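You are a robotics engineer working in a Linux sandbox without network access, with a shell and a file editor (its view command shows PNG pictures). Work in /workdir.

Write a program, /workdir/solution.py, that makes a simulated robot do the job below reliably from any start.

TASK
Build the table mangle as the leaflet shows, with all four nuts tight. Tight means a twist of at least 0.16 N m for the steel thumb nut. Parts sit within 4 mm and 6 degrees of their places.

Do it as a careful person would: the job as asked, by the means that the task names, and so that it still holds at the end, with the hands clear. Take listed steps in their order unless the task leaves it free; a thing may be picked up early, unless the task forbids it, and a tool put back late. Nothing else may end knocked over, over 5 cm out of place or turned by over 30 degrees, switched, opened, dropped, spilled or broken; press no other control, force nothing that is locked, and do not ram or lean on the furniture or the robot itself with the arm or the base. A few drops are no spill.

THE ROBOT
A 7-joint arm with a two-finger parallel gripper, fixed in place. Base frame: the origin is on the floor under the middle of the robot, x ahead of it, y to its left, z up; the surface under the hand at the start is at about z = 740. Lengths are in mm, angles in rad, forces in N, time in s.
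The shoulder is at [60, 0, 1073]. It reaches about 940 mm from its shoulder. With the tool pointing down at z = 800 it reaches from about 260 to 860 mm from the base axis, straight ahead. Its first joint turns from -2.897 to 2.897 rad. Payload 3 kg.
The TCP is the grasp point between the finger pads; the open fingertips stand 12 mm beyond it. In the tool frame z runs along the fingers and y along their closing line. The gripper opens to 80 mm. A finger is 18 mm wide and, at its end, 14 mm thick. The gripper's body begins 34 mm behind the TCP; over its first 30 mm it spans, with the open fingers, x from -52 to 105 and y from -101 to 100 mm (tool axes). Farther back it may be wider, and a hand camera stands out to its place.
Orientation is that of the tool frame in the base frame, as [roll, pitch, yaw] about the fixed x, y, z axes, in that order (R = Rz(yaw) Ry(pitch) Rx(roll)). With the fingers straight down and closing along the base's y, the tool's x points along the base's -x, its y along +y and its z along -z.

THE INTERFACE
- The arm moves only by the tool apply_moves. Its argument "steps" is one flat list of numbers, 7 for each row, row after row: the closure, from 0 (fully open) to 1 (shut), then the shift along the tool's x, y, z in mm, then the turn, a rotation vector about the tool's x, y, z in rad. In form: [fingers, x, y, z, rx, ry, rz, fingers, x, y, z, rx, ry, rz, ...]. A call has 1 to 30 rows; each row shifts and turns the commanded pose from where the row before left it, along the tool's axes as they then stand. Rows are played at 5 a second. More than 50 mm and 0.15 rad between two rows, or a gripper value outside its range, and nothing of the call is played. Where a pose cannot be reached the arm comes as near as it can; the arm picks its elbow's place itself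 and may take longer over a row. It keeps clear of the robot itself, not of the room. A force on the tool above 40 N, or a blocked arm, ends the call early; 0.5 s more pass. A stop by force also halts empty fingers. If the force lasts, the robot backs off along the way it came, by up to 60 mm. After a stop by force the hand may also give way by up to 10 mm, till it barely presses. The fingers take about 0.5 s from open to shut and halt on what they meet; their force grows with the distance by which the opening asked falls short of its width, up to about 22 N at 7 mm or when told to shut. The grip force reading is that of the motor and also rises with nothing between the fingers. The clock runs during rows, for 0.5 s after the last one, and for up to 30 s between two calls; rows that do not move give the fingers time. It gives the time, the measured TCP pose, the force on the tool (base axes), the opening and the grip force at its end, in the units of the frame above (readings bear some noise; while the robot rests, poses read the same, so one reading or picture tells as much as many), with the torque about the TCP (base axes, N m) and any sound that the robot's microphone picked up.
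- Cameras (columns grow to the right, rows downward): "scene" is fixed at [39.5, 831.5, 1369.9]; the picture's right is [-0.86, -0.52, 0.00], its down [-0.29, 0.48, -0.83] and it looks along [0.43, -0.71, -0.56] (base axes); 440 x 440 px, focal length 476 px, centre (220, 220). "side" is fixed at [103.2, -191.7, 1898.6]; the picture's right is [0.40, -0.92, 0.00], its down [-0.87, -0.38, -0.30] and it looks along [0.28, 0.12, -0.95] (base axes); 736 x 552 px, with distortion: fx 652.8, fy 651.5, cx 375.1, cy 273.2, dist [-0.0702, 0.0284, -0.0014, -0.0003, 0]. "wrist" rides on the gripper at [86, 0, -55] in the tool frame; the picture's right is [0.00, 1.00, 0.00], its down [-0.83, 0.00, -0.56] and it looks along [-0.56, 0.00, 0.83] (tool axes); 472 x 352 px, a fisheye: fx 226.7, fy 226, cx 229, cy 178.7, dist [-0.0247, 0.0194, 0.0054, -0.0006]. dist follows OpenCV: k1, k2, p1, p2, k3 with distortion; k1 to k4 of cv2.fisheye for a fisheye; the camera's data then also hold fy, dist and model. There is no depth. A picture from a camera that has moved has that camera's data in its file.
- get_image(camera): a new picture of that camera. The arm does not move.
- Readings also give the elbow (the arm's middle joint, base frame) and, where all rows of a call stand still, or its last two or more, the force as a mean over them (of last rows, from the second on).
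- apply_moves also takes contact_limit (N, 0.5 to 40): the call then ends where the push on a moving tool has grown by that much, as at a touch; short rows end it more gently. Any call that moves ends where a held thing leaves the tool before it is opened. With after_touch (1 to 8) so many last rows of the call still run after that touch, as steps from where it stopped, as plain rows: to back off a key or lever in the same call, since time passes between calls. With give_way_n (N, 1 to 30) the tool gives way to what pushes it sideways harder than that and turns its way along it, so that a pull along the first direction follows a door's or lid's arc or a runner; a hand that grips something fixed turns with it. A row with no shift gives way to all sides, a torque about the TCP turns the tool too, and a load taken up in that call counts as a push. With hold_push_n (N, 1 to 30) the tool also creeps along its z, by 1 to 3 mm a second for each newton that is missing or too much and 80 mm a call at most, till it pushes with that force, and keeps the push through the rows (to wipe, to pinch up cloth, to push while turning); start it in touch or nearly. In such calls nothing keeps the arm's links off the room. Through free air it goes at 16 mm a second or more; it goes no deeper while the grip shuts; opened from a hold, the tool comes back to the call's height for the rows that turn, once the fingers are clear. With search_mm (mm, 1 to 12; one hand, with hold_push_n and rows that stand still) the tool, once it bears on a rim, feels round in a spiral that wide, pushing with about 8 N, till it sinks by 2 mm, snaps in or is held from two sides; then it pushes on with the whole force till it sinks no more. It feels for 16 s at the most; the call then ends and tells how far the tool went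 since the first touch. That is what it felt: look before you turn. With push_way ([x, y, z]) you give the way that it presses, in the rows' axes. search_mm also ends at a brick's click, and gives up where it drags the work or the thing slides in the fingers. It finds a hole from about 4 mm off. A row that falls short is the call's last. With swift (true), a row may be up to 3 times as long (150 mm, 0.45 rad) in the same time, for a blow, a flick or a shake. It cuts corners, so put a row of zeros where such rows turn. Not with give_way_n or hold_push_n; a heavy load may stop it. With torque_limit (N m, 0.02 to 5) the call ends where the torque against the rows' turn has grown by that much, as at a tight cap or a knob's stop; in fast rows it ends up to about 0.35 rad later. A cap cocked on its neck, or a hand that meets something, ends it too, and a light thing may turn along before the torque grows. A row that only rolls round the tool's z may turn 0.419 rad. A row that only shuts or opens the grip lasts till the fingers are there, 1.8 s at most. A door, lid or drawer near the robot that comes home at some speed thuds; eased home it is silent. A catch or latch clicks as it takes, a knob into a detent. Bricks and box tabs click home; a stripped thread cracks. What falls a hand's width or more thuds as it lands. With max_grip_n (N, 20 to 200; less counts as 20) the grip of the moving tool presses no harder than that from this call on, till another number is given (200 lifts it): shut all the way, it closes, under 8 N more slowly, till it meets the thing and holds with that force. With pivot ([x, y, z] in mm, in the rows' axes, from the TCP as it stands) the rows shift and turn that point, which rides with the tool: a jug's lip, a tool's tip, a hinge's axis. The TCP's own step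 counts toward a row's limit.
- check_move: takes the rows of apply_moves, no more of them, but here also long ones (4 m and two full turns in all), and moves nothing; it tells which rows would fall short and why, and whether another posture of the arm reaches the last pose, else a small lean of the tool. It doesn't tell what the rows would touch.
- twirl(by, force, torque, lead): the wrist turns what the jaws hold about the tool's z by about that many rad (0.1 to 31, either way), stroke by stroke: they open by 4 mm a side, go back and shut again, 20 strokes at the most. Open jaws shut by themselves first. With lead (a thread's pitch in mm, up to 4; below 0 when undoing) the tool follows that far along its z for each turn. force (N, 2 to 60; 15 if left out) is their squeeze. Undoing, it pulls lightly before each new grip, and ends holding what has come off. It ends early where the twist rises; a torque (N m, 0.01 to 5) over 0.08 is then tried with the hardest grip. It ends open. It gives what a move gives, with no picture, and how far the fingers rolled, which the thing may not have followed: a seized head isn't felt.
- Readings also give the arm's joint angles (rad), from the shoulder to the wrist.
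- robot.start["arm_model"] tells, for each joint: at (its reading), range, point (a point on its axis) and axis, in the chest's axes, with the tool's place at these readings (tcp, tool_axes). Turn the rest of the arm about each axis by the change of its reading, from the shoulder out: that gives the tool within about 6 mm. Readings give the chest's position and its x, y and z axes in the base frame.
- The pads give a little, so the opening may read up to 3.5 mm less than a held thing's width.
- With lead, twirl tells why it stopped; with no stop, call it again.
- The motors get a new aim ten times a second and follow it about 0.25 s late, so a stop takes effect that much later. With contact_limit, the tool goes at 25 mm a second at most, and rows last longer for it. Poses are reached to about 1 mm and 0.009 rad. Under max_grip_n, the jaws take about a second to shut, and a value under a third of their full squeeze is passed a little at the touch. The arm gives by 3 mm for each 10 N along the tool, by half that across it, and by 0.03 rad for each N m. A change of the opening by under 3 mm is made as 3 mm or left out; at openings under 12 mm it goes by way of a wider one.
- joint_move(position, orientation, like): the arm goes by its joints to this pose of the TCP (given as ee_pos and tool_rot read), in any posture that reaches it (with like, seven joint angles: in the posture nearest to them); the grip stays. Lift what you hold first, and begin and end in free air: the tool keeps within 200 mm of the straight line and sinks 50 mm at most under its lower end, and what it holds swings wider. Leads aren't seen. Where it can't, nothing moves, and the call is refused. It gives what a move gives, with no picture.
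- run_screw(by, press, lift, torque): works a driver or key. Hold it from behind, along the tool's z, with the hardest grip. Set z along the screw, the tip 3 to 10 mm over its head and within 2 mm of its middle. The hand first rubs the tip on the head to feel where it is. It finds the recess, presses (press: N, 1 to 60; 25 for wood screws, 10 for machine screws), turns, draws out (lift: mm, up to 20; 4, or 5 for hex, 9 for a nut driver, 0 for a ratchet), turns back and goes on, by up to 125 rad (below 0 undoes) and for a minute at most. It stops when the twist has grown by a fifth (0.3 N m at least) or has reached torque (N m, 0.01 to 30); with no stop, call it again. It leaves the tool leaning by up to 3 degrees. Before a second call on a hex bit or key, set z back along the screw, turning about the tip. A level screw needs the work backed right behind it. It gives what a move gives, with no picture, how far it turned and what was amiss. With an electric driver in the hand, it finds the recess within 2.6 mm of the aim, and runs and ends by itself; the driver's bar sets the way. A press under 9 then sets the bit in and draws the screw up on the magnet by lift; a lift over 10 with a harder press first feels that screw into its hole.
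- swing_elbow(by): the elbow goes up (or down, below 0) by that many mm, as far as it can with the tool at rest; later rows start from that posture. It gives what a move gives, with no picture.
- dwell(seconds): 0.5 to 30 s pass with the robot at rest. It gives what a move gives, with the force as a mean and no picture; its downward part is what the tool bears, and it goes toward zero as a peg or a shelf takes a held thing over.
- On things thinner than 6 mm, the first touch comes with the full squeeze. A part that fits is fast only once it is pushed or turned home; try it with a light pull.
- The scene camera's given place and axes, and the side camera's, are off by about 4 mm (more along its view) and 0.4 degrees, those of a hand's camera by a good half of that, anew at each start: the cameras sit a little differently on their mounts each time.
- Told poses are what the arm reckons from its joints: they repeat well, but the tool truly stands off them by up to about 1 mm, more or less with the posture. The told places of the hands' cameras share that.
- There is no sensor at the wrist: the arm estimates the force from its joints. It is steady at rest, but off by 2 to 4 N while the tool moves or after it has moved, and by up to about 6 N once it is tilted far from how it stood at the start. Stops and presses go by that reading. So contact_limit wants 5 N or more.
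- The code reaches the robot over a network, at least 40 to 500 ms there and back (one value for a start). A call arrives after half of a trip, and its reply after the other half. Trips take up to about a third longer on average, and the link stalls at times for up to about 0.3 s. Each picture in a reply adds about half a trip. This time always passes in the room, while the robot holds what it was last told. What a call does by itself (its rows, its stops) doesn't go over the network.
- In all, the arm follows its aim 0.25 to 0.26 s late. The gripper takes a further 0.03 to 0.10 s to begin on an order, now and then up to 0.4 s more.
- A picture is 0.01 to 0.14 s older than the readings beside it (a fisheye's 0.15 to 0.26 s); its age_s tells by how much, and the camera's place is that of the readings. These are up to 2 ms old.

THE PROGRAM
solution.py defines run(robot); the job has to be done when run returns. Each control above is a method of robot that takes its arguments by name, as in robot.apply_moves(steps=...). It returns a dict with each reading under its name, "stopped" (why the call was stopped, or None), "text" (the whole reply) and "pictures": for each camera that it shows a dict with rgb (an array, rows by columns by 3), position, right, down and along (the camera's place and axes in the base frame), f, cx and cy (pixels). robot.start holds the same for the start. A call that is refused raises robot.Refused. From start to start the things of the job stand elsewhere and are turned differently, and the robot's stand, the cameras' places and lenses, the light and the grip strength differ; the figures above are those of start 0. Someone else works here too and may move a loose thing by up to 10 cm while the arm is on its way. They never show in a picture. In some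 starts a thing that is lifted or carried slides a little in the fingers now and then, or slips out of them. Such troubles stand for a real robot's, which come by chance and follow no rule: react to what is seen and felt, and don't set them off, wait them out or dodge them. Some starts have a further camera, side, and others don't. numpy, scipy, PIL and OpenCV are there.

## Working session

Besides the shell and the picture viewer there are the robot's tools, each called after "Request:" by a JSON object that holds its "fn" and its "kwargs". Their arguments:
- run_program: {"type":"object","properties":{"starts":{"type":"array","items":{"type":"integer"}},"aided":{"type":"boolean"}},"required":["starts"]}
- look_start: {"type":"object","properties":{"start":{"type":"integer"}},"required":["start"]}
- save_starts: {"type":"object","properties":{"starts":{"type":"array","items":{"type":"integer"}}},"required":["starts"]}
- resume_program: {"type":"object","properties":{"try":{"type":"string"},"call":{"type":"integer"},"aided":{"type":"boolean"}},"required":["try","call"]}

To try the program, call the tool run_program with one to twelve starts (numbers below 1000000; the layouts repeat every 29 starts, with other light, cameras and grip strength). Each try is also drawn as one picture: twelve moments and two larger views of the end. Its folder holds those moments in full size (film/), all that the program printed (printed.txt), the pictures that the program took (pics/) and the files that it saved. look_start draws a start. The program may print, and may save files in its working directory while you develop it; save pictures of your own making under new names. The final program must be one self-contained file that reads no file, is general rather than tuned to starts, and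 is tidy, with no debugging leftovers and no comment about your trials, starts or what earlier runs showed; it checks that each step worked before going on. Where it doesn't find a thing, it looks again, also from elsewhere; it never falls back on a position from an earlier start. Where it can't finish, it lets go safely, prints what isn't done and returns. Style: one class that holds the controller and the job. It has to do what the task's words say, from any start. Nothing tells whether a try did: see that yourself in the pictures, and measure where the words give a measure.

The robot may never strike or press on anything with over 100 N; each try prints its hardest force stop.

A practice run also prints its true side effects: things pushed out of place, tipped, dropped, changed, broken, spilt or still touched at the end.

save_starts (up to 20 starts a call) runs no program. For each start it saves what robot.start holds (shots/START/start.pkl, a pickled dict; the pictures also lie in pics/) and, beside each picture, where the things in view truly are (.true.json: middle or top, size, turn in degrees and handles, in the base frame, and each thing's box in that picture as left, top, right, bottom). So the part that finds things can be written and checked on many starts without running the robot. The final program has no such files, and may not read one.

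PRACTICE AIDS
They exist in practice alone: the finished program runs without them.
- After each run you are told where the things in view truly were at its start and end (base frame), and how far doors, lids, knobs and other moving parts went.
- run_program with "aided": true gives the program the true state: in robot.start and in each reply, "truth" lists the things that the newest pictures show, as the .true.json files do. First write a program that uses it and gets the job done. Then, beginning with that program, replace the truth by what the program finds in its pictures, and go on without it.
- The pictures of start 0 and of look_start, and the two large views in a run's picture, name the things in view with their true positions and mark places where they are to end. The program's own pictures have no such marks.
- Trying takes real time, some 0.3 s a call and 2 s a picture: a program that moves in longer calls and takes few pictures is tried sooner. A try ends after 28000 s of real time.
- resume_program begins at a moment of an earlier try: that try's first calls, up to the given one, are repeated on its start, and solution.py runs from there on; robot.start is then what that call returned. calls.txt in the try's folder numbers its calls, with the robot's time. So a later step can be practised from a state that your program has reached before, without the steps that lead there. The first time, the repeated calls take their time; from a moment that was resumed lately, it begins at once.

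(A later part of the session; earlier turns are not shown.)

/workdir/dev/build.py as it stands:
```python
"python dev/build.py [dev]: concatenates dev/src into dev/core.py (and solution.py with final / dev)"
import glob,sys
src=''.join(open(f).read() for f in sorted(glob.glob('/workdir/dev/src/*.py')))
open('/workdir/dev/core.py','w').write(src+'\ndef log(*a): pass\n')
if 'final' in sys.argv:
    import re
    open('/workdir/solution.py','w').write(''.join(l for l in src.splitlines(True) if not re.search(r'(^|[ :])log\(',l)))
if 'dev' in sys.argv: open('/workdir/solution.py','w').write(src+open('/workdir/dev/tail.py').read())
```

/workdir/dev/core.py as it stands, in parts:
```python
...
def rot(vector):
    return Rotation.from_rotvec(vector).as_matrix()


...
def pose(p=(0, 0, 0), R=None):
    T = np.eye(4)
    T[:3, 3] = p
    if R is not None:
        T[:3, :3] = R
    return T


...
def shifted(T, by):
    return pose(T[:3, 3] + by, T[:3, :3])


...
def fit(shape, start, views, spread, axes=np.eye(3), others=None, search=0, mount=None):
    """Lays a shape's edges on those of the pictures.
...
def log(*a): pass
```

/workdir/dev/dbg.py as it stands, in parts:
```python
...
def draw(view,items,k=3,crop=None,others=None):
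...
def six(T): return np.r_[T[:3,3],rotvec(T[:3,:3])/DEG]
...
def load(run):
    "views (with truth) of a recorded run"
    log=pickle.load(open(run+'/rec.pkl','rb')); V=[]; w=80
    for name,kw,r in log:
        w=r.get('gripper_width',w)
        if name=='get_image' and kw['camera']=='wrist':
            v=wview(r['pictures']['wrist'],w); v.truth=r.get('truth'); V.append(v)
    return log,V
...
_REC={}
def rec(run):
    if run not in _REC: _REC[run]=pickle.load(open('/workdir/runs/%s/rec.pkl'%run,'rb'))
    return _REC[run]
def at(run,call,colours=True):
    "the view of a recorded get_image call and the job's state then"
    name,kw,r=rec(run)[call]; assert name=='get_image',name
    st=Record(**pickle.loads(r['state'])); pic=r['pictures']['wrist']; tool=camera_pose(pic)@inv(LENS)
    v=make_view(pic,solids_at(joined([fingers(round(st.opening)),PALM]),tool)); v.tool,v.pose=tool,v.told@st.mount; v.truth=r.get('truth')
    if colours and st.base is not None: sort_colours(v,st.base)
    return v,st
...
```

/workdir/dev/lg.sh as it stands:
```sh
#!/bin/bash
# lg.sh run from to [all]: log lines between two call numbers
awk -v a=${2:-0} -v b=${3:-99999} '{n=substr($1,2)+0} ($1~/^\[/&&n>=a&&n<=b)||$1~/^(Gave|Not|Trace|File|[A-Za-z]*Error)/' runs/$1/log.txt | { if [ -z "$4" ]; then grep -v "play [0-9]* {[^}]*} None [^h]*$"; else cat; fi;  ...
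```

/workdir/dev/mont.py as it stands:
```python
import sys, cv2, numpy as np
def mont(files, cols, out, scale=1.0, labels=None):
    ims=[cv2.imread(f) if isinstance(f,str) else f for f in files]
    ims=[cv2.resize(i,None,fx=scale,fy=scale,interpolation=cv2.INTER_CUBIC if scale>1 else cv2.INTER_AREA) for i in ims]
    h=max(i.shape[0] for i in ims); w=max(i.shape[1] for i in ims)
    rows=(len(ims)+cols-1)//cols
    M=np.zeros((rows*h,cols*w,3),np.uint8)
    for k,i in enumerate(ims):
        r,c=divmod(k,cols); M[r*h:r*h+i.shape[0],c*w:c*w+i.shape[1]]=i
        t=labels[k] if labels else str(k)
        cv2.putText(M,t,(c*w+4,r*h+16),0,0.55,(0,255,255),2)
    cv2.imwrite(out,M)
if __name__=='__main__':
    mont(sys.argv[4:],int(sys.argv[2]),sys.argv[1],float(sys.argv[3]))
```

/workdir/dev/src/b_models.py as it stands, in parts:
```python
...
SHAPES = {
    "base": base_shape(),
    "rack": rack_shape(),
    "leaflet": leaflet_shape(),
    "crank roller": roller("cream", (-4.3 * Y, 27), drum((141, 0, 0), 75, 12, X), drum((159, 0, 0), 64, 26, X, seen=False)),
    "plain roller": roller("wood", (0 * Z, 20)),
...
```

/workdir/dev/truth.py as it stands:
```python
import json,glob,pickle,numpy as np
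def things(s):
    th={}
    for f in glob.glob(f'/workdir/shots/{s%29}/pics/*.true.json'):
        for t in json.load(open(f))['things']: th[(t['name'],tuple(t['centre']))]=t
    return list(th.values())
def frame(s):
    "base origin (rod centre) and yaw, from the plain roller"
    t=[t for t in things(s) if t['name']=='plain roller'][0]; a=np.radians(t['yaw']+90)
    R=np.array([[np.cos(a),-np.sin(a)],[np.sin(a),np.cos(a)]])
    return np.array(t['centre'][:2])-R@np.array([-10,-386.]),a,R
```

```bash
cd /workdir; dev/lg.sh 022_start314 0 175 | grep -v found | cut -c1-200 | head -70; grep -h calibrated runs/022*/log.txt runs/020*/log.txt
```

```text
[3] base namespace(pose=array([[1. , 0. , 0. , 490.5],
 [-0. , 1. , 0. , -52.6],
 [0. , 0. , 1. , 740. ],
 [0. , 0. , 0. , 1. ]]), score=np.float64(0.6355486002925802), count=np.float64(238.03612431601505), mount=None)
[30] calibrated 9 0.5485800421284011 [492. -51.4 740. ] -0.06485969386451637 [0.5 -0.5 2.8] [-0.2 0.2 -0.2]
[30] leaflet (np.float64(0.7818723730119825), array([258.1, 7.1, 0. ]))
[33] unwound [-0.1 -0.2 -0. 2.4 -0. 1. 0. ] [-0.5 0.1 -0.5] None
[57] STEP 0 black bearing clock 67.8
[57] CLEAR thumb nut
[57] TAKE black bearing [30.2 453.3 13.8] w 24.0 38 lean 0 cost 0.0
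[61] hover 1.16 0.82 [1. 0. -0.7]
[71] hold 0.50 n101 [0.4 -0.7 -0.3] [0. 0.2 -0.1]
[71] slid 0.78 n99 [-0.8 -1.2 2.1] [0. 1.9 -0.1]
[71] base 0.73 n237 [-0. 0.3 -0. ]
[74] let go at 20.505697754507878
[75] play 30 L12 row 23: TOUCH [490.8 59.9 868.1] [0.1 -0.3 22.5] 23.5 [1.4, 2.4, 0.3]
[81] seat 0.66 first 0.66 rest 0.29 n115 [0.8 0.3 -0.2] 0.6 deg match 0.8
[81] STEP 1 black bearing clock 138.6
[81] CLEAR thumb nut
[81] TAKE black bearing [136.4 -2.2 14.2] w 24.0 38 lean 0 cost 0.1
[85] hover 1.13 0.79 [0.6 -0.5 -0.7]
[95] hold 0.66 n101 [0.1 -1.2 0.3] [-0. 0.4 -0.1]
[95] slid 0.75 n101 [-0.6 -1.3 0.9] [0. -0.5 -0.1]
[95] base 0.71 n206 [0.1 -0.1 0. ]
[99] let go at 21.94712153100579
[100] play 30 L12 row 27: TOUCH [491.2 -160.6 860.4] [-0.1 -0.5 17. ] 23.5 [-1.3, 1.3, -0.2]
[106] seat 0.67 first 0.67 rest 0.42 n115 [0.8 -0.3 0.1] 0.8 deg match 0.8
[106] STEP 2 drip pan clock 179.9
[106] CLEAR thumb nut
[106] TAKE drip pan [-175.6 90.4 9. ] w 60.0 74 lean 37 cost 5.3
[110] hover 0.98 0.83 [3. 1.6 0.7]
[117] play 16 {} row 16: the held thing left the tool [481.4 328.3 782.6] [-1. -0. 0.5] 0.0 [-0.7, 0.2, 1.1]
[117] SETBACK row 16: the held thing left the tool
[118] CLEAR thumb nut
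[128] unwound [0.7 -0.2 0. 2.3 -0. 1. 0. ] [-0.4 -0.5 -1. ] None
[131] gone brass bridge [-0.4] [1.7]
[142] TAKE drip pan [-8.1 381.2 9. ] w 60.0 74 lean 0 cost 0.2
[146] hover 0.88 0.63 [-0.4 -1.9 0.2]
[154] hold 0.60 n119 [0.1 -0. 1.2] [0. 0.1 -0.1]
[154] slid 0.61 n119 [-0.3 -0.5 3.9] [0. -1.7 0. ]
[154] base 0.15 n12 [0.1 -0. -0. ]
[158] hold 0.68 n120 [0. -0.1 -0.1] [0. -0.2 -0.1]
[158] slid 0.62 n120 [-0.3 -0.2 2.3] [0. -1.9 -0.1]
[158] base 0.25 n53 [0.1 -0.1 -0. ]
[162] play 21 L10 row 18: TOUCH [492.5 -50.4 777.2] [0.6 0.5 9.3] 59.5 [-2.2, 2.0, -1.0]
[162] laid at 0.0 [0.6 0.5 9.3]
[164] hold 0.65 n120 [-0.2 0. 0. ] [0. -0.4 -0. ]
[164] slid 0.65 n118 [-0.9 -0.5 2. ] [0. -1.6 -0.1]
[164] base 0.27 n56 [0.3 0.1 -0. ]
[168] play 21 L10 row 17: TOUCH [492.1 -51.3 777.1] [0.2 -0.2 9.2] 59.5 [0.2, 0.5, 0.9]
[168] laid at 0.0 [0.2 -0.2 9.2]
[170] hold 0.63 n120 [-0. -0. -0.1] [0. -0.2 -0. ]
[170] slid 0.66 n117 [-0.8 -1.1 2. ] [0. -0.1 -0.1]
[170] base 0.28 n56 [-0.1 0.1 0. ]
[173] play 22 L10 row 19: TOUCH [492.6 -51.9 777.2] [0.7 -0.8 9.5] 59.5 [-0.7, 0.9, -0.6]
[173] laid at 0.0 [0.7 -0.8 9.5]
[174] setback in install
[174] SETBACK the drip pan does not sink into its seat
Gave up: the drip pan does not sink into its seat.
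Not built in: drip pan, crank roller, cream bearing, cream bearing, plain roller, pressure pad, pressure pad, red buffer, red buffer, red buffer, red buffer, brass bridge
[30] calibrated 9 0.7369708860458756 [350.2 493.4 740.4] 89.99781126651729 [ 0.7  0.2 -0.5] [-0.4  0.4 -0. ]
[30] calibrated 9 0.7188445750838502 [492.7 -49.  739.9] -0.020127390775176442 [ 0.  -0.5 -2.3] [-0.1 -0.  -0.1]
[30] calibrated 9 0.7357594599356733 [543.6 150.3 739.8] 0.10322087883133851 [-1.1 -2.3  0.2] [-0.2  0.3  0. ]
[33] calibrated 9 0.7300949348533529 [384.4 384.7 738.5] 45.28635574877648 [0.2 0.  0.8] [-0.2  0.6 -0.1]
[30] calibrated 9 0.7592729094100448 [526.7 383.4 739.8] 44.97818351035366 [-0.9 -1.9  2.3] [-0.2  0.2 -0.2]
[30] calibrated 9 0.7134012448860789 [383.3 525.9 740.2] 44.91072135221608 [-0.9 -0.4  2.8] [-0.  -0.3  0.1]
[30] calibrated 9 0.6704896440337934 [527.1 455.  740.2] 45.05031233316039 [ 0.4  2.  -2.5] [-0.2  0.2 -0. ]
[30] calibrated 9 0.7530865374675343 [544.5  48.9 740. ] -0.00972728045434337 [ 1.3  1.1 -3. ] [-0.1  0.1  0.2]
[30] calibrated 9 0.7053600876098778 [348.8 420.8 740. ] 44.91432834504699 [-0.3  0.5  3.3] [-0.   0.3 -0.1]
[30] calibrated 9 0.5485800421284011 [492.  -51.4 740. ] -0.06485969386451637 [ 0.5 -0.5  2.8] [-0.2  0.2 -0.2]
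[30] calibrated 9 0.7375963063030956 [453.6 384.2 739.8] 45.397726338844244 [ 0.2 -0.2 -1.6] [-0.1  0.1 -0.3]
[33] calibrated 9 0.7174240457805624 [ 421.4 -420.6  740.3] -44.86431643502337 [-2.7  0.1 -0.1] [-0.1  0.1  0.1]
[30] calibrated 9 0.6819160567831876 [494.1   1.1 739.7] 0.20631209311122015 [ 0.4  0.2 -2. ] [0.  0.1 0.1]
[30] calibrated 9 0.6849020773437208 [542.  149.9 739. ] -0.06378546148841167 [ 1.4  0.9 -0.7] [-0.2  0.3  0. ]
[30] calibrated 9 0.7423452913867009 [455.2 313.5 740.8] 44.79997126619187 [ 0.2 -0.2 -0.5] [-0.2 -0.2  0.1]
[30] calibrated 9 0.7077974269948805 [544.5   0.5 739.9] 0.2797777313868538 [ 0.9  1.4 -4.2] [ 0.2  0.3 -0.1]
[30] calibrated 9 0.6826588528596581 [596.3 -50.3 740.3] 0.015376544055419548 [-0.3 -0.1  2. ] [ 0.2  0.1 -0. ]
[30] calibrated 9 0.7065123481932959 [385.1 386.2 739.7] 44.92142809541228 [ 3.7  0.4 -4.3] [-0.  -0.   0.2]
```

```bash
cd /workdir; cat > dev/t57.py <<'E'
from dbg import *
run='022_start314'; L=rec(run)
calls=[c for c in range(4,31) if L[c][0]=='get_image']
V=[at(run,c,False)[0] for c in calls]; st=at(run,calls[0],False)[1]
B,M=st.base,np.eye(4)
for i in range(4):
    r=fit(SHAPES['base'],B,V,(3,3,.5,0,0,.01),search=6,mount=M); B,M=r.pose,r.mount
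    print('%.3f'%r.score,six(B),six(M))
print([round(fit(SHAPES['base'],B,[v],(.01,.01,.01,0,0,0.0001)).score,2) for v in V])
for v in V:
    r=fit(SHAPES['base'],B,[v],(3,3,3,.01,.01,.01),search=6); print('%.2f'%r.score,six(r.pose))
print([L[c][2]['pictures']['wrist'].get('age_s') for c in calls], V[0].focal, V[0].centre, V[0].dist)
cv2.imwrite('/workdir/dev/o.png',np.vstack([np.hstack([draw(V[i],[(SHAPES['base'],B)],k=2) for i in p]) for p in ((0,2),(4,8))]))
E
python dev/t57.py
```

```text
0.549 [491.98 -51.36 739.99   0.     0.    -0.06] [ 0.49 -0.54  2.75 -0.15  0.19 -0.23]
0.715 [495.17 -49.47 740.13   0.     0.    -0.12] [ 2.24  2.14  4.48 -0.15  0.22 -0.19]
0.716 [495.2  -49.47 740.19   0.     0.    -0.12] [ 2.29  2.19  4.48 -0.15  0.2  -0.19]
0.715 [495.2  -49.47 740.21   0.     0.    -0.12] [ 2.3   2.21  4.46 -0.15  0.2  -0.19]
[np.float64(0.67), np.float64(0.75), np.float64(0.76), np.float64(0.72), np.float64(0.68), np.float64(0.72), np.float64(0.7), np.float64(0.67), np.float64(0.72)]
0.69 [494.88 -49.56 740.07   0.03   0.26  -0.22]
0.75 [495.24 -49.34 740.16   0.02   0.01  -0.1 ]
0.77 [495.43 -49.71 740.16  -0.11  -0.06  -0.14]
0.72 [495.23 -49.44 740.3    0.08   0.03  -0.17]
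0.69 [495.04 -49.52 739.87   0.     0.07  -0.17]
0.74 [495.05 -49.48 740.51   0.07  -0.09  -0.1 ]
0.73 [495.1  -49.21 739.73  -0.09  -0.01  -0.2 ]
0.68 [495.7  -48.4  739.21   0.14  -0.22  -0.01]
0.73 [495.22 -49.28 739.98   0.09   0.01  -0.07]
[0.206, 0.2, 0.196, 0.2, 0.185, 0.187, 0.192, 0.209, 0.21] [226.7 226. ] [229.  178.7] [-0.02  0.02  0.01 -0.  ]
```

View /workdir/dev/o.png

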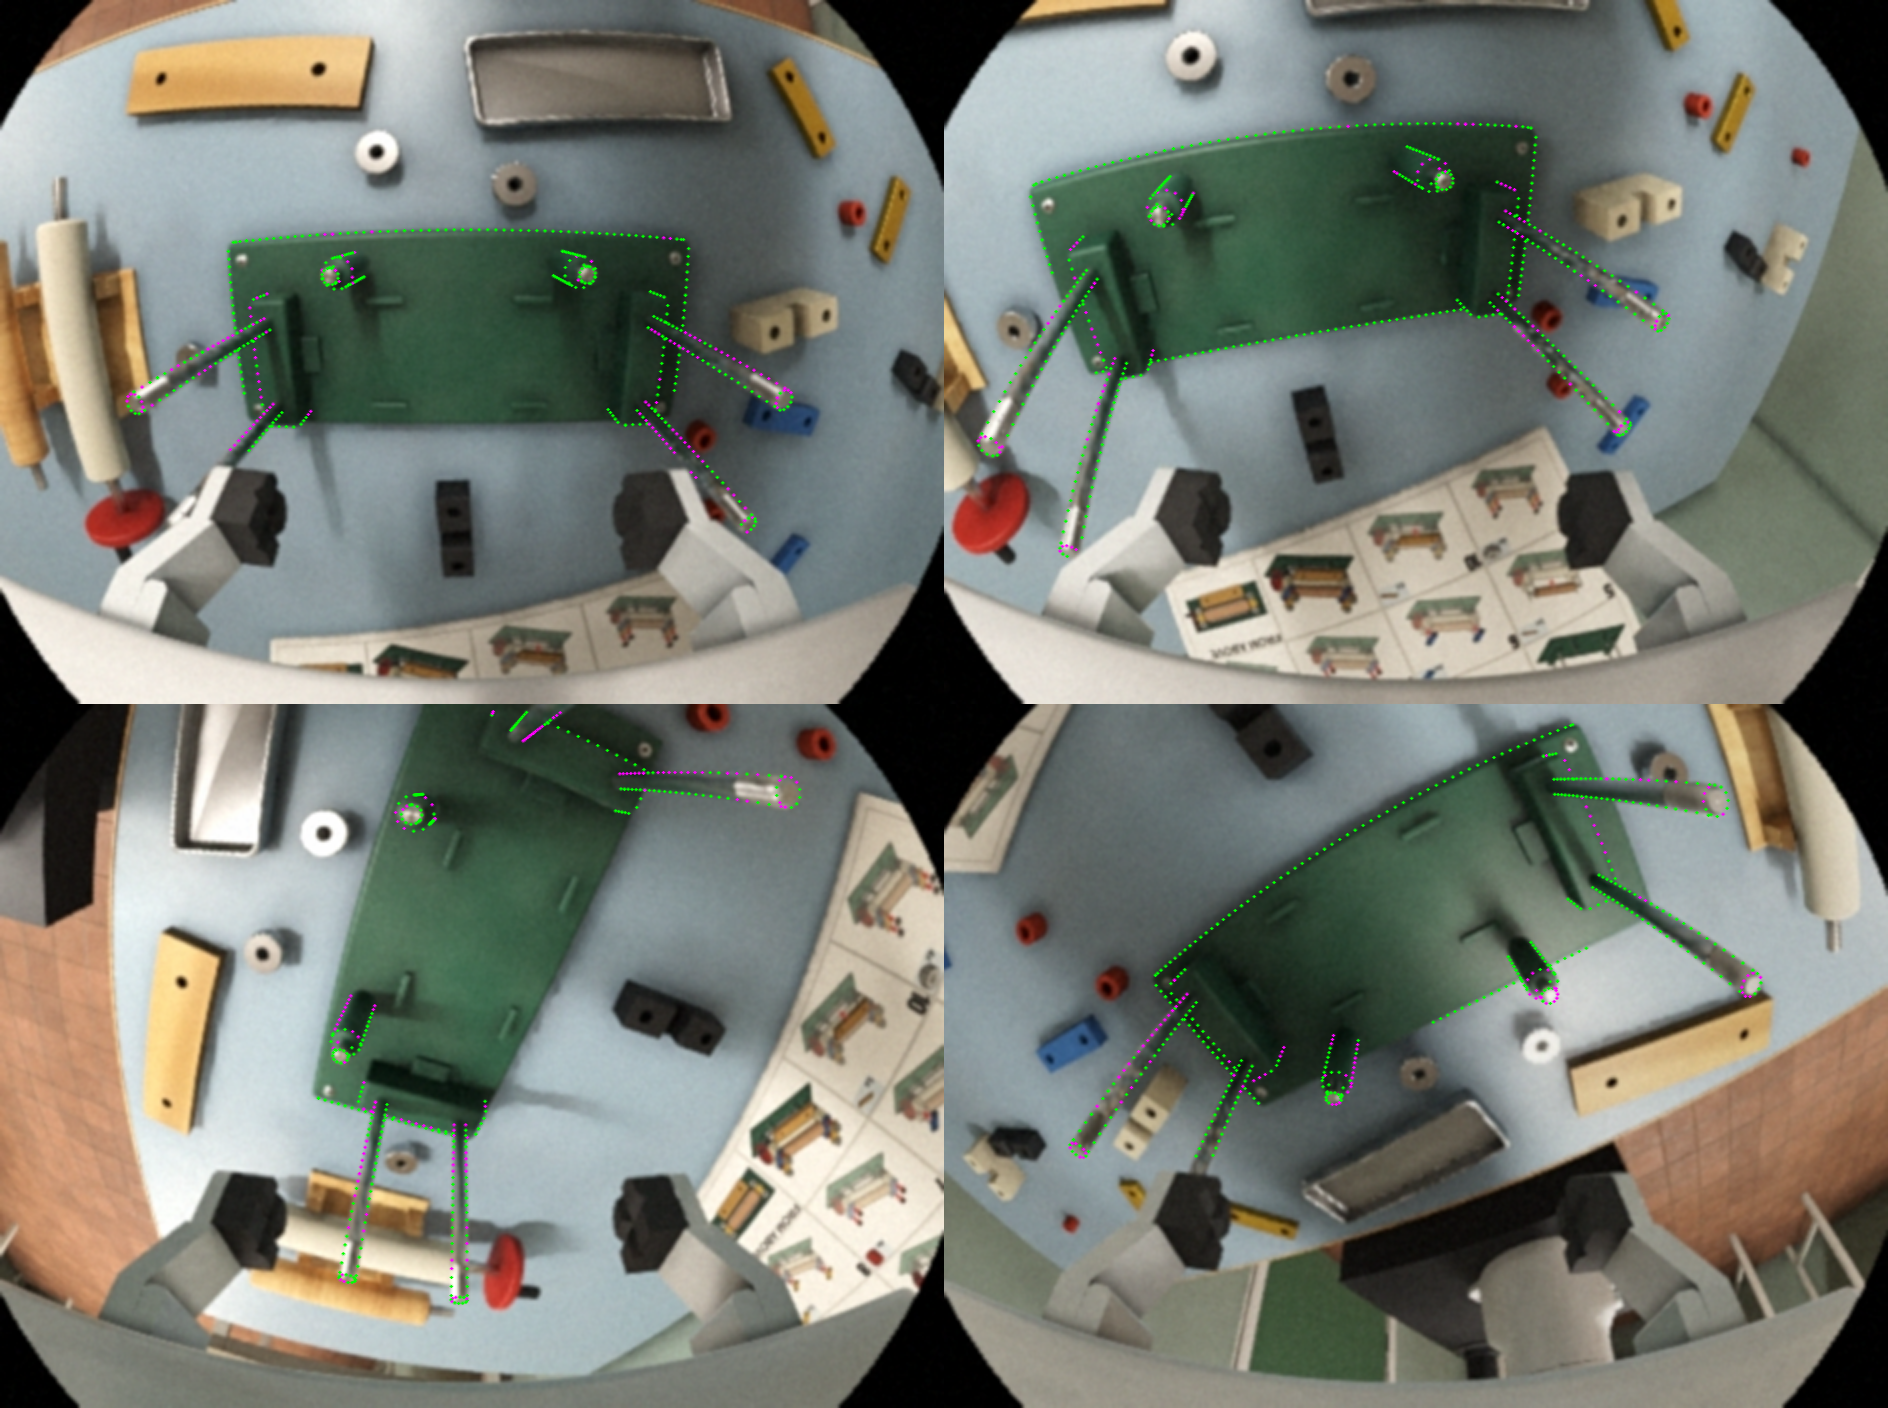

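```bash
cd /workdir; cat > dev/t58.py <<'E'
from dbg import *
import re, dbg
g=np.random.default_rng(1)
for d in sorted(glob.glob('/workdir/runs/022*')):
    run=os.path.basename(d); L=rec(run)
    c0,c1=[int(next(re.match(r'\[(\d+)\]',l).group(1) for l in open(d+'/log.txt') if k in l)) for k in ('] base name','calibrated')]
    calls=[c for c in range(c0+1,c1+1) if L[c][0]=='get_image']
    V=[at(run,c,False)[0] for c in calls]; st=at(run,calls[0],False)[1]
    ref=None; t=time.time()
    for trial in range(4):
        B,M=st.base,np.eye(4); sc=[]
        if trial:
            M=ref[1]@pose(g.normal(0,3.5,3),rot(g.normal(0,.005,3))); B=shifted(ref[0],np.r_[g.normal(0,3,2),0])
        for i in range(5):
            r=fit(SHAPES['base'],B,V,(3,3,.5,0,0,.01),search=6,mount=M); B,M=r.pose,r.mount; sc.append(r.score)
        if not trial: ref=B,M
        print(run,np.array(sc),six(B)[[0,1,2,5]],six(M)[:3] if not trial else (six(M)-six(ref[1]))[:3])
    dbg._REC.clear()
print(time.time()-t)
E
python dev/t58.py
```

```text
022_start300 [0.74 0.74 0.74 0.74 0.74] [350.15 493.44 740.62  90.02] [ 0.67  0.27 -0.59]
022_start300 [0.74 0.74 0.74 0.74 0.74] [350.15 493.44 740.62  90.02] [-0.01  0.01 -0.  ]
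022_start300 [0.74 0.74 0.74 0.74 0.74] [350.15 493.44 740.61  90.02] [-0.01  0.01  0.  ]
022_start300 [0.74 0.74 0.74 0.74 0.74] [350.15 493.44 740.61  90.03] [-0. -0.  0.]
022_start301 [0.72 0.72 0.72 0.72 0.72] [492.7  -48.99 739.83  -0.01] [ 0.05 -0.51 -2.26]
022_start301 [0.31 0.58 0.72 0.72 0.72] [492.7  -48.99 739.84  -0.01] [-0.    0.01 -0.02]
022_start301 [0.72 0.72 0.72 0.72 0.72] [492.7  -48.99 739.83  -0.01] [-0. -0. -0.]
022_start301 [0.72 0.72 0.72 0.72 0.72] [492.7  -48.99 739.84  -0.01] [ 0.    0.   -0.01]
022_start303 [0.74 0.74 0.74 0.74 0.74] [543.58 150.29 739.72   0.12] [-1.29 -2.33  0.3 ]
022_start303 [0.74 0.74 0.74 0.74 0.74] [543.58 150.29 739.71   0.12] [-0.   -0.01  0.01]
022_start303 [0.74 0.74 0.74 0.74 0.74] [543.59 150.29 739.71   0.12] [-0.01 -0.    0.01]
022_start303 [0.74 0.74 0.74 0.74 0.74] [543.58 150.29 739.71   0.12] [-0. -0.  0.]
022_start306 [0.73 0.73 0.73 0.73 0.73] [384.4  384.66 737.91  45.32] [ 0.05 -0.28  1.26]
022_start306 [0.73 0.73 0.73 0.73 0.73] [384.4  384.66 737.91  45.32] [ 0. -0.  0.]
022_start306 [0.73 0.73 0.73 0.73 0.73] [384.4  384.66 737.9   45.32] [ 0. -0.  0.]
022_start306 [0.73 0.73 0.73 0.73 0.73] [384.4  384.66 737.9   45.32] [ 0.   -0.01  0.  ]
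022_start308 [0.76 0.76 0.76 0.76 0.76] [526.67 383.39 739.67  45.  ] [-1.01 -1.97  2.39]
022_start308 [0.76 0.76 0.76 0.76 0.76] [526.67 383.39 739.66  45.01] [ 0.01 -0.    0.  ]
022_start308 [0.76 0.76 0.76 0.76 0.76] [526.67 383.39 739.67  45.01] [ 0.   -0.    0.01]
022_start308 [0.76 0.76 0.76 0.76 0.76] [526.67 383.39 739.66  45.01] [ 0.   -0.    0.01]
022_start309 [0.71 0.71 0.71 0.71 0.71] [383.33 525.87 740.23  44.89] [-0.8  -0.36  2.75]
022_start309 [0.37 0.58 0.71 0.71 0.71] [383.33 525.87 740.23  44.89] [ 0. -0.  0.]
022_start309 [0.71 0.71 0.71 0.71 0.71] [383.33 525.87 740.23  44.88] [ 0.   -0.01  0.  ]
022_start309 [0.71 0.71 0.71 0.71 0.71] [383.33 525.87 740.23  44.89] [-0. -0.  0.]
022_start310 [0.67 0.67 0.67 0.67 0.67] [527.08 455.   740.34  45.08] [ 0.33  2.02 -2.59]
022_start310 [0.67 0.67 0.67 0.67 0.67] [527.08 455.   740.35  45.08] [-0.01  0.   -0.  ]
022_start310 [0.33 0.67 0.67 0.67 0.67] [527.08 455.   740.35  45.08] [-0.01  0.02 -0.01]
022_start310 [0.66 0.67 0.67 0.67 0.67] [527.08 455.   740.35  45.08] [-0.02  0.02 -0.01]
022_start311 [0.75 0.75 0.75 0.75 0.75] [544.48  48.89 740.07  -0.03] [ 1.28  1.17 -3.01]
022_start311 [0.75 0.75 0.75 0.75 0.75] [544.48  48.89 740.07  -0.03] [-0.01  0.01 -0.01]
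022_start311 [0.36 0.37 0.37 0.37 0.37] [543.88  57.23 740.49   0.2 ] [-2.41  2.44 -1.29]
022_start311 [0.61 0.61 0.61 0.61 0.61] [542.08  51.37 739.84  -0.18] [ 3.01 -1.86 -1.2 ]
022_start312 [0.71 0.71 0.71 0.71 0.71] [348.82 420.84 739.98  44.95] [-0.37  0.51  3.35]
022_start312 [0.68 0.71 0.71 0.71 0.71] [348.82 420.84 739.98  44.95] [-0.01 -0.    0.01]
022_start312 [0.57 0.57 0.57 0.57 0.57] [348.51 424.83 740.37  44.8 ] [3.64 2.46 1.17]
022_start312 [0.71 0.71 0.71 0.71 0.71] [348.82 420.84 739.99  44.95] [ 0.01  0.01 -0.01]
022_start314 [0.55 0.71 0.72 0.71 0.72] [495.2  -49.47 740.21  -0.12] [2.29 2.21 4.46]
022_start314 [0.72 0.72 0.72 0.72 0.72] [495.2  -49.47 740.22  -0.12] [-0.  0. -0.]
022_start314 [0.71 0.72 0.72 0.72 0.71] [495.2  -49.47 740.22  -0.12] [ 0.01  0.   -0.01]
022_start314 [0.59 0.71 0.72 0.72 0.72] [495.2  -49.47 740.21  -0.12] [ 0.01 -0.    0.  ]
022_start315 [0.74 0.74 0.74 0.74 0.74] [453.59 384.16 739.81  45.44] [ 0.19 -0.24 -1.62]
022_start315 [0.74 0.74 0.74 0.74 0.74] [453.59 384.16 739.8   45.44] [-0.  0.  0.]
022_start315 [0.74 0.74 0.74 0.74 0.74] [453.59 384.16 739.8   45.44] [-0.    0.    0.01]
022_start315 [0.74 0.74 0.74 0.74 0.74] [453.59 384.16 739.8   45.44] [-0.    0.    0.01]
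022_start318 [0.72 0.72 0.72 0.72 0.72] [ 421.39 -420.62  740.4   -44.87] [-2.78  0.17 -0.16]
022_start318 [0.72 0.72 0.72 0.72 0.72] [ 421.39 -420.62  740.41  -44.87] [ 0. -0. -0.]
022_start318 [0.31 0.33 0.72 0.72 0.72] [ 421.39 -420.62  740.37  -44.87] [-0.   -0.02  0.02]
022_start318 [0.72 0.72 0.72 0.72 0.72] [ 421.39 -420.62  740.4   -44.87] [ 0.   -0.    0.01]
16.97608709335327
```

```bash
cd /workdir; dev/lg.sh 022_start300 380 470 | cut -c1-170 | head -60; dev/lg.sh 022_start301 595 660 a | tail -45; cat dev/t42.py; cat dev/fk.py
```

```text
[382] hover 1.14 0.81 [-0.5 -0.3 -0.3]
[392] hold 0.72 n69 [-0.1 0. -0. ] [0. -0.5 -0. ]
[392] slid 0.73 n69 [-0.4 -0. 0.2] [-0. -0.7 -0. ]
[392] base 0.77 n121 [-0.2 0.1 -0.1]
[394] let go at 12.0
[401] seat 0.86 first 0.86 rest 0.48 n71 [0.2 0. -0.1] 0.3 deg match 0.7
[401] STEP 8 pressure pad clock 682.5
[401] CLEAR thumb nut
[401] TAKE pressure pad [116.5 127.4 7.1] w 24.0 38 lean 15 cost 6.5
[405] hover 1.14 0.82 [0.2 -0. -0.1]
[414] LAY pressure pad [130. 240. 6.6] [0. 0. 1.]
[418] TAKE pressure pad [130. 240. 6.6] w 24.0 38 lean 0 cost 0.5
[421] hover 1.12 0.80 [-1.2 4.7 -0.1]
[429] hold 0.80 n68 [-0.2 0.1 -0.6] [0. 0.1 0. ]
[429] slid 0.80 n68 [-0.1 0.1 -0.7] [0. 0.1 0. ]
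[429] base 0.75 n111 [0.3 -0.1 0. ]
[433] let go at 13.0
[434] play 18 L12 row 9: TOUCH [461. 493.7 899.6] [0.4 0.5 27.6] 23.2 [-1.7, 0.7, 2.2]
[435] feel row 3: it sank and bears again, or is held from two sides [-0.7 0.8 -29.9] [-1.1, 0.4, -30.1]
[442] seat 0.85 first 0.85 rest 0.50 n74 [0.3 -0.3 -0.3] 0.8 deg match 0.7
[442] STEP 9 red buffer clock 755.8
[442] CLEAR thumb nut
[442] TAKE red buffer [-220.1 474.8 8.3] w 19.6 34 lean 0 cost 0.0
[444] would fall short
[447] unwound [0.9 -0.2 0. 2.3 0. 1. 0. ] [0. -0.8 0.1] None
[448] would fall short
[448] SETBACK no way to the red buffer
[449] CLEAR thumb nut
[449] TAKE red buffer [90. 200. 8.4] w 19.6 34 lean 0 cost 0.0
[452] hover 1.01 0.74 [-1.1 0.8 -0. ]
[460] hold 0.68 n31 [0. 0. -0.6] [0. 0. -0.]
[460] slid 0.68 n31 [0. 0. -0.7] [0. 0. -0.]
[460] base 0.75 n137 [-0.1 -0.1 -0.1]
[463] let go at 0.0
[470] seat 0.74 first 0.74 rest 0.43 n45 [-0.3 0.2 -0.7] 0.3 deg match 0.8
[470] STEP 10 red buffer clock 796.5
[470] CLEAR thumb nut
[470] TAKE red buffer [-220.1 474.8 8.3] w 19.6 34 lean 0 cost 0.1
Gave up: no way to the red buffer.
Not built in: red buffer, red buffer, red buffer, brass bridge, brass bridge, thumb nut, thumb nut, thumb nut, thumb nut, feed board
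[595] play 14 {} None [417.3 -48.7 872.8] [0.6 0.3 -1.3] 51.6 [-2.8, -1.3, -0.9]
[596] play 2 {} out of reach, approached as far as the arm can [417.2 -48.9 872.9] [0.5 0.1 -11.2] 51.6 [-2.7, -1.3, -1.0]
[596] SETBACK out of reach, approached as far as the arm can
[597] play 2 {} out of reach, approached as far as the arm can [417.1 -48.8 875.1] [-0.1 0.1 -7.8] 51.6 [-1.6, -2.8, 0.0]
[597] SETBACK out of reach, approached as far as the arm can
[598] play 2 {} out of reach, approached as far as the arm can [416.8 -48.7 875.8] [-0.3 0.1 -9.3] 51.6 [-2.3, -1.3, -1.4]
[598] SETBACK out of reach, approached as far as the arm can
[599] play 2 {} out of reach, approached as far as the arm can [416.6 -48.9 877.5] [-0.2 -0.2 -8.3] 51.6 [-1.8, -1.0, -1.9]
[599] SETBACK out of reach, approached as far as the arm can
[600] play 2 {} out of reach, approached as far as the arm can [417.6 -49.4 878.9] [1. -0.5 -8.6] 51.6 [-3.2, -0.7, -0.9]
[600] SETBACK out of reach, approached as far as the arm can
[601] play 2 {} out of reach, approached as far as the arm can [417.6 -49.3 880.5] [0. 0.1 -8.4] 51.6 [-1.9, -0.3, -0.3]
[601] SETBACK out of reach, approached as far as the arm can
[602] play 2 {} out of reach, approached as far as the arm can [417.5 -49.3 881.6] [-0.1 0. -8.9] 51.6 [-2.0, -1.0, -1.1]
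[602] SETBACK out of reach, approached as far as the arm can
[603] play 2 {} out of reach, approached as far as the arm can [417.4 -49.4 882.8] [-0.1 -0.1 -8.8] 51.6 [-2.4, -1.6, -1.8]
[603] SETBACK out of reach, approached as far as the arm can
[604] play 2 {} out of reach, approached as far as the arm can [417.6 -49.4 884.4] [0.2 0. -8.4] 51.6 [-1.5, -0.4, -2.0]
[604] SETBACK out of reach, approached as far as the arm can
[605] play 2 {} out of reach, approached as far as the arm can [417.6 -49.2 886.1] [0. 0.2 -8.3] 51.6 [-1.3, -0.9, -0.4]
[605] SETBACK out of reach, approached as far as the arm can
Gave up: out of reach, approached as far as the arm can.
Not built in: feed board
[606] play 2 {} out of reach, approached as far as the arm can [417.8 -49.2 887.1] [0.2 0. -9. ] 51.6 [-1.5, -0.2, -2.0]
from dbg import *
run=sys.argv[1]; L=rec(run)
for i in range(int(sys.argv[2]),int(sys.argv[3])+1):
    n,k,r=L[i]
    if n=='check_move': print(i,len(k['steps'])//7,r['text'][:200].replace('\n',' | '))
    elif n!='get_image':
        T=pose(r['ee_pos'],Rotation.from_euler('xyz',r['tool_rot']).as_matrix())
        print(i,n[:5],r['ee_pos'],r['tool_rot'],np.array(r['joint angles']),'est %.0f %.2f'%(posture(T)[0][0],posture(T)[1][0]),(r['stopped'] or '')[:40],*[str(v)[:120] for kk,v in r.items() if kk.startswith('out of')])
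from dbg import *
def links(model,q):
    "poses (world) of joint points/axes at readings q"
    T=pose((0,0,1073)); out=[]
    for at,p,a,v in zip(model['at'],model['point'],model['axis'],q):
        p=np.array(p); a=unit(a)
        out.append((moved(T,p),T[:3,:3]@a))
        T=T@pose(p)@pose(R=rot(a*(v-at)))@pose(-p)
    return out,T@pose(model['tcp'],np.array(model['tool_axes']).T)
def link5(model,q):
    J,_=links(model,q); x=J[4][1]; y=unit(J[5][1]-(J[5][1]@x)*x)
    return pose(J[5][0],np.c_[x,y,np.cross(x,y)])
```

```bash
cd /workdir; python dev/t42.py 022_start301 570 596; python dev/t42.py 022_start300 440 450; python - <<'E'
import pickle
L=pickle.load(open('/workdir/runs/022_start300/rec.pkl','rb'))
print(L[444][2]['text'])
S=pickle.load(open('/workdir/shots/0/start.pkl','rb')); print(S['arm_model']); print([k for k in S])
E
cat dev/truth.py; ls runs/022_start300 runs/022_start300/film
```

```text
570 apply [520.6, -159.4, 934.1] [3.14, -0.003, 3.14] [-0.19  0.03 -0.14  2.42  0.01  0.69 -0.34] est 406 -0.33 
571 apply [519.6, -160.0, 935.2] [3.14, -0.003, 3.14] [-0.19  0.03 -0.14  2.42  0.01  0.69 -0.34] est 405 -0.33 
572 apply [519.6, -159.9, 935.1] [3.14, -0.003, 3.14] [-0.19  0.03 -0.14  2.42  0.01  0.69 -0.34] est 405 -0.33 
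573 apply [520.0, -160.0, 901.3] [-3.14, 0.007, 3.14] [-0.19  0.1  -0.14  2.45  0.03  0.59 -0.35] est 399 -0.33 
574 twirl [519.7, -159.5, 902.4] [-3.141, 0.009, 2.672] [-0.16  0.1  -0.17  2.45  0.03  0.59  0.12] est 398 0.14 the twist at the wrist rose to the torqu
575 apply [519.4, -159.5, 937.2] [-3.141, 0.01, 2.672] [-0.16  0.02 -0.17  2.44  0.    0.68  0.13] est 402 0.14 
576 apply [519.4, -159.5, 937.1] [-3.141, 0.009, 2.672] [-0.16  0.02 -0.17  2.44  0.    0.68  0.13] est 403 0.14 
577 13 every row is in reach
578 apply [299.5, -193.0, 817.6] [-3.14, -0.002, 1.505] [-0.45 -0.02 -0.24  3.   -0.03  0.17  0.98] est 225 0.96 
580 apply [299.6, -192.7, 796.2] [-3.14, -0.002, 1.505] [-0.46  0.09 -0.16  2.98  0.19  0.08  0.82] est 231 0.96 
581 apply [299.5, -192.3, 762.6] [3.14, 0.005, 1.505] [-0.66  0.26  0.07  2.94  0.31 -0.07  0.73] est 242 0.95 
582 apply [299.1, -192.5, 757.9] [3.14, 0.003, 1.505] [-0.67  0.28  0.08  2.93  0.31 -0.08  0.73] est 244 0.95 
583 apply [299.0, -192.5, 758.0] [3.14, 0.003, 1.505] [-0.67  0.28  0.08  2.93  0.31 -0.08  0.73] est 244 0.95 
584 apply [299.3, -192.2, 787.8] [3.14, 0.003, 1.505] [-0.5   0.13 -0.09  2.97  0.28  0.04  0.76] est 232 0.97 
585 29 every row is in reach
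586 apply [438.4, -49.3, 944.6] [-3.141, -0.004, -1.576] [ 0.39 -0.33 -0.55  2.75 -0.28  0.7  -1.49] est 304 -1.69 
588 7 every row is in reach
589 apply [411.0, -49.1, 876.8] [-2.723, 0.002, -1.564] [-0.99 -0.19  1.13  2.84  1.87  0.11 -3.25] est 198 -1.55 
591 apply [427.0, -49.2, 839.0] [-2.723, 0.002, -1.573] [-1.68 -0.39  1.83  2.76  2.06  0.31 -3.34] est 223 -1.62 
592 apply [428.5, -49.5, 837.7] [-2.723, 0.002, -1.573] [-1.69 -0.4   1.84  2.75  2.06  0.32 -3.34] est 224 -1.62 
593 apply [433.2, -48.9, 826.5] [-2.826, -0.007, -1.573] [-1.81 -0.41  1.98  2.73  1.82  0.3  -3.1 ] est 242 -1.63 
594 apply [432.4, -49.3, 826.5] [-2.826, -0.007, -1.573] [-1.81 -0.41  1.98  2.73  1.83  0.3  -3.11] est 241 -1.63 
595 apply [418.2, -49.2, 872.5] [-2.829, -0.004, -1.573] [-2.88  0.12  2.88  2.99  0.59 -0.06 -2.17] est 220 -1.49 
596 apply [418.1, -49.4, 872.6] [-2.829, -0.004, -1.573] [-2.88  0.12  2.88  2.99  0.59 -0.06 -2.17] est 220 -1.49  row 1 (row 1: joint 1, 3, 4 at its end (1 is at the shoulder); short by 10.0 mm and 0.0 rad)
440 5 every row is in reach
441 apply [394.2, 439.1, 975.3] [-3.141, 0.0, -1.569] [ 1.4   0.14 -0.48  2.17  0.09  0.84 -0.72] est 476 -0.65 
443 apply [394.3, 439.1, 975.2] [-3.141, 0.0, -1.569] [ 1.4   0.14 -0.48  2.17  0.09  0.85 -0.72] est 476 -0.65 
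444 19 would fall short: row 14, 17 (row 14: the arm would meet the robot's body; short by 6.0 mm and 0.017 rad; no clear posture reaches the last pose from here; it does with the tool turned by [-0.262, -0.
445 7 every row is in reach
446 apply [344.4, 373.9, 1059.5] [-3.14, 0.005, -2.225] [ 1.43 -0.25 -0.49  2.35 -0.14  1.02  0.11] est 427 0.01 
447 joint [344.5, 373.6, 1059.8] [-3.14, 0.004, -2.224] [ 0.9  -0.22  0.02  2.35  0.    1.01  0.  ] est 427 0.00 
448 18 would fall short: row 15 (row 15: the arm would meet the robot's body; short by 34.0 mm and 0.122 rad; no clear posture reaches the last pose from here; it does with the tool turned by [-0.262, -0.035
449 apply [344.5, 373.8, 1069.8] [-3.14, 0.005, -2.224] [ 0.9  -0.23  0.02  2.33  0.    1.03  0.  ] est 432 0.00 
450 13 every row is in reach
would fall short: row 14, 17 (row 14: the arm would meet the robot's body; short by 6.0 mm and 0.017 rad; no clear posture reaches the last pose from here; it does with the tool turned by [-0.262, -0.035, 0.0] rad about the base axes)
{'at': [0.63879, -0.36128, 0.03735, 2.36161, 0.01466, 1.14127, 0.66759], 'range': [[-2.86234, 2.86234], [-1.72788, 1.72788], [-2.86234, 2.86234], [0.10472, 3.03687], [-2.86234, 2.86234], [-0.57596, 3.12414], [-3.64774, 2.07694]], 'point': [[60.0, 0.0, 0.0], [60.0, 0.0, 0.0], [-29.7, -66.6, 295.6], [30.4, -18.1, 324.7], [330.7, 220.3, 239.7], [330.7, 220.3, 239.7], [399.8, 274.8, 132.7]], 'axis': [[0.0, 0.0, 1.0], [-0.5963, 0.8028, 0.0], [-0.2837, -0.2107, 0.9355], [-0.624, 0.7813, -0.0132], [0.7138, 0.563, -0.4167], [-0.6192, 0.7852, 0.0001], [-0.0003, -0.0001, -1.0]], 'slides': [False, False, False, False, False, False, False], 'tcp': [399.8, 274.7, 32.7], 'tool_axes': [[-1.0, -0.0002, 0.0003], [-0.0002, 1.0, -0.0001], [-0.0003, -0.0001, -1.0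]]}
['stopped', 'text', 'clock', 'ee_pos', 'tool_rot', 'wrist_force', 'wrist_torque', 'gripper_width', 'grasp_force', 'joint angles', 'elbow', 'chest position', 'chest axes', 'pictures', 'arm_model']
import json,glob,pickle,numpy as np
def things(s):
    th={}
    for f in glob.glob(f'/workdir/shots/{s%29}/pics/*.true.json'):
        for t in json.load(open(f))['things']: th[(t['name'],tuple(t['centre']))]=t
    return list(th.values())
def frame(s):
    "base origin (rod centre) and yaw, from the plain roller"
    t=[t for t in things(s) if t['name']=='plain roller'][0]; a=np.radians(t['yaw']+90)
    R=np.array([[np.cos(a),-np.sin(a)],[np.sin(a),np.cos(a)]])
    return np.array(t['centre'][:2])-R@np.array([-10,-386.]),a,R
runs/022_start300:
calls.txt
film
film.png
log.txt
pics
printed.txt
rec.pkl
solution.py

runs/022_start300/film:
00_0s.png
01_26s.png
02_85s.png
03_109s.png
04_152s.png
05_194s.png
06_276s.png
07_346s.png
08_480s.png
09_595s.png
10_777s.png
11_820s.png
```

View /workdir/runs/022_start300/film.png

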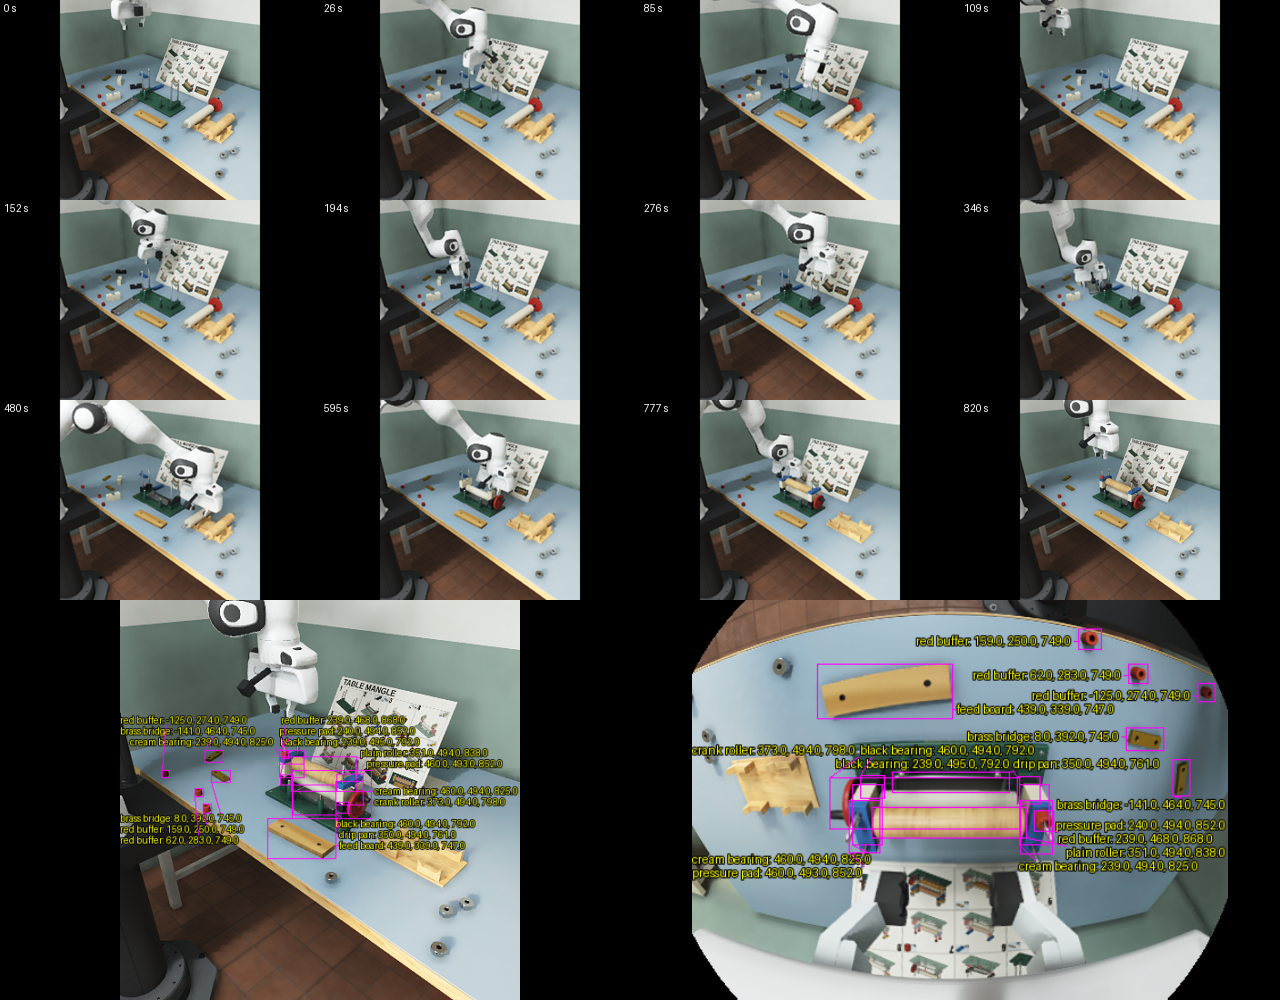

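```bash
cd /workdir; python - <<'E'
import sys; sys.path.insert(0,'/workdir/dev')
import numpy as np, truth as TR
for s in range(29):
    o,a,R=TR.frame(s); th=TR.things(s)
    sh=np.array([60,0]); 
    r=lambda t:np.linalg.norm(np.array(t['centre'][:2])-sh)
    b=lambda t:np.degrees(np.arctan2(t['centre'][1],t['centre'][0]-60))
    worst=max(th,key=lambda t:abs(b(t)))
    print(s,'base',o.round(),'yaw %.0f'%np.degrees(a),'r %.0f'%np.linalg.norm(o-sh),'bearing-yaw %.0f'%np.degrees(np.arctan2(o[1],o[0]-60)-a),'| widest',worst['name'],worst['centre'][:2],'%.0f deg r %.0f'%(b(worst),r(worst)),'| nearest %.0f'%min(map(r,th)))
E
```

```text
0 base [494.   0.] yaw 0 r 434 bearing-yaw 0 | widest cream bearing [290.0, 344.0] 56 deg r 414 | nearest 266
1 base [ 349. -349.] yaw -45 r 453 bearing-yaw -5 | widest plain roller [69.0, -615.0] -89 deg r 615 | nearest 286
2 base [594.  50.] yaw 0 r 536 bearing-yaw 5 | widest red buffer [398.0, 560.0] 59 deg r 654 | nearest 348
3 base [594. -50.] yaw 0 r 536 bearing-yaw -5 | widest pressure pad [427.0, 457.0] 51 deg r 586 | nearest 303
4 base [544. 100.] yaw 0 r 494 bearing-yaw 12 | widest pressure pad [341.0, 569.0] 64 deg r 635 | nearest 354
5 base [349. 420.] yaw 45 r 510 bearing-yaw 10 | widest brass bridge [-86.0, 674.0] 102 deg r 690 | nearest 318
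6 base [385. 385.] yaw 45 r 504 bearing-yaw 5 | widest red buffer [-36.0, 560.0] 100 deg r 568 | nearest 317
7 base [491. 420.] yaw 45 r 602 bearing-yaw -1 | widest pressure pad [59.0, 538.0] 90 deg r 538 | nearest 377
8 base [ 385. -314.] yaw -45 r 452 bearing-yaw 1 | widest plain roller [105.0, -580.0] -86 deg r 582 | nearest 271
9 base [526. 314.] yaw 45 r 562 bearing-yaw -11 | widest pressure pad [104.0, 555.0] 85 deg r 557 | nearest 371
10 base [350. 494.] yaw 90 r 573 bearing-yaw -30 | widest red buffer [-125.0, 274.0] 124 deg r 331 | nearest 269
11 base [494. -50.] yaw 0 r 437 bearing-yaw -7 | widest red buffer [297.0, 342.0] 55 deg r 416 | nearest 249
12 base [544. 100.] yaw 0 r 494 bearing-yaw 12 | widest red buffer [340.0, 555.0] 63 deg r 622 | nearest 322
13 base [544. 150.] yaw 0 r 507 bearing-yaw 17 | widest pressure pad [343.0, 626.0] 66 deg r 687 | nearest 308
14 base [526. 314.] yaw 45 r 562 bearing-yaw -11 | widest brass bridge [118.0, 525.0] 84 deg r 528 | nearest 355
15 base [455. 314.] yaw 45 r 505 bearing-yaw -7 | widest brass bridge [-59.0, 559.0] 102 deg r 572 | nearest 344
16 base [385. 385.] yaw 45 r 504 bearing-yaw 5 | widest brass bridge [-51.0, 697.0] 99 deg r 706 | nearest 325
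17 base [544.  50.] yaw 0 r 487 bearing-yaw 6 | widest brass bridge [446.0, 513.0] 53 deg r 642 | nearest 270
18 base [526. 385.] yaw 45 r 605 bearing-yaw -5 | widest red buffer [106.0, 691.0] 86 deg r 693 | nearest 460
19 base [385. 526.] yaw 45 r 618 bearing-yaw 13 | widest brass bridge [-107.0, 722.0] 103 deg r 741 | nearest 444
20 base [526. 455.] yaw 45 r 651 bearing-yaw -1 | widest pressure pad [28.0, 689.0] 93 deg r 690 | nearest 448
21 base [544.  50.] yaw 0 r 487 bearing-yaw 6 | widest brass bridge [349.0, 471.0] 58 deg r 553 | nearest 370
22 base [349. 420.] yaw 45 r 510 bearing-yaw 10 | widest red buffer [-38.0, 508.0] 101 deg r 517 | nearest 323
23 base [694. -50.] yaw 0 r 636 bearing-yaw -5 | widest red buffer [466.0, 375.0] 43 deg r 553 | nearest 479
24 base [494. -50.] yaw 0 r 437 bearing-yaw -7 | widest red buffer [398.0, 485.0] 55 deg r 591 | nearest 260
25 base [455. 385.] yaw 45 r 552 bearing-yaw -1 | widest red buffer [108.0, 751.0] 86 deg r 753 | nearest 400
26 base [526. 243.] yaw 45 r 526 bearing-yaw -17 | widest red buffer [97.0, 400.0] 85 deg r 402 | nearest 322
27 base [544.   0.] yaw 0 r 484 bearing-yaw 0 | widest pressure pad [464.0, 542.0] 53 deg r 676 | nearest 306
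28 base [ 420. -420.] yaw -45 r 553 bearing-yaw -4 | widest plain roller [140.0, -686.0] -83 deg r 691 | nearest 402
```

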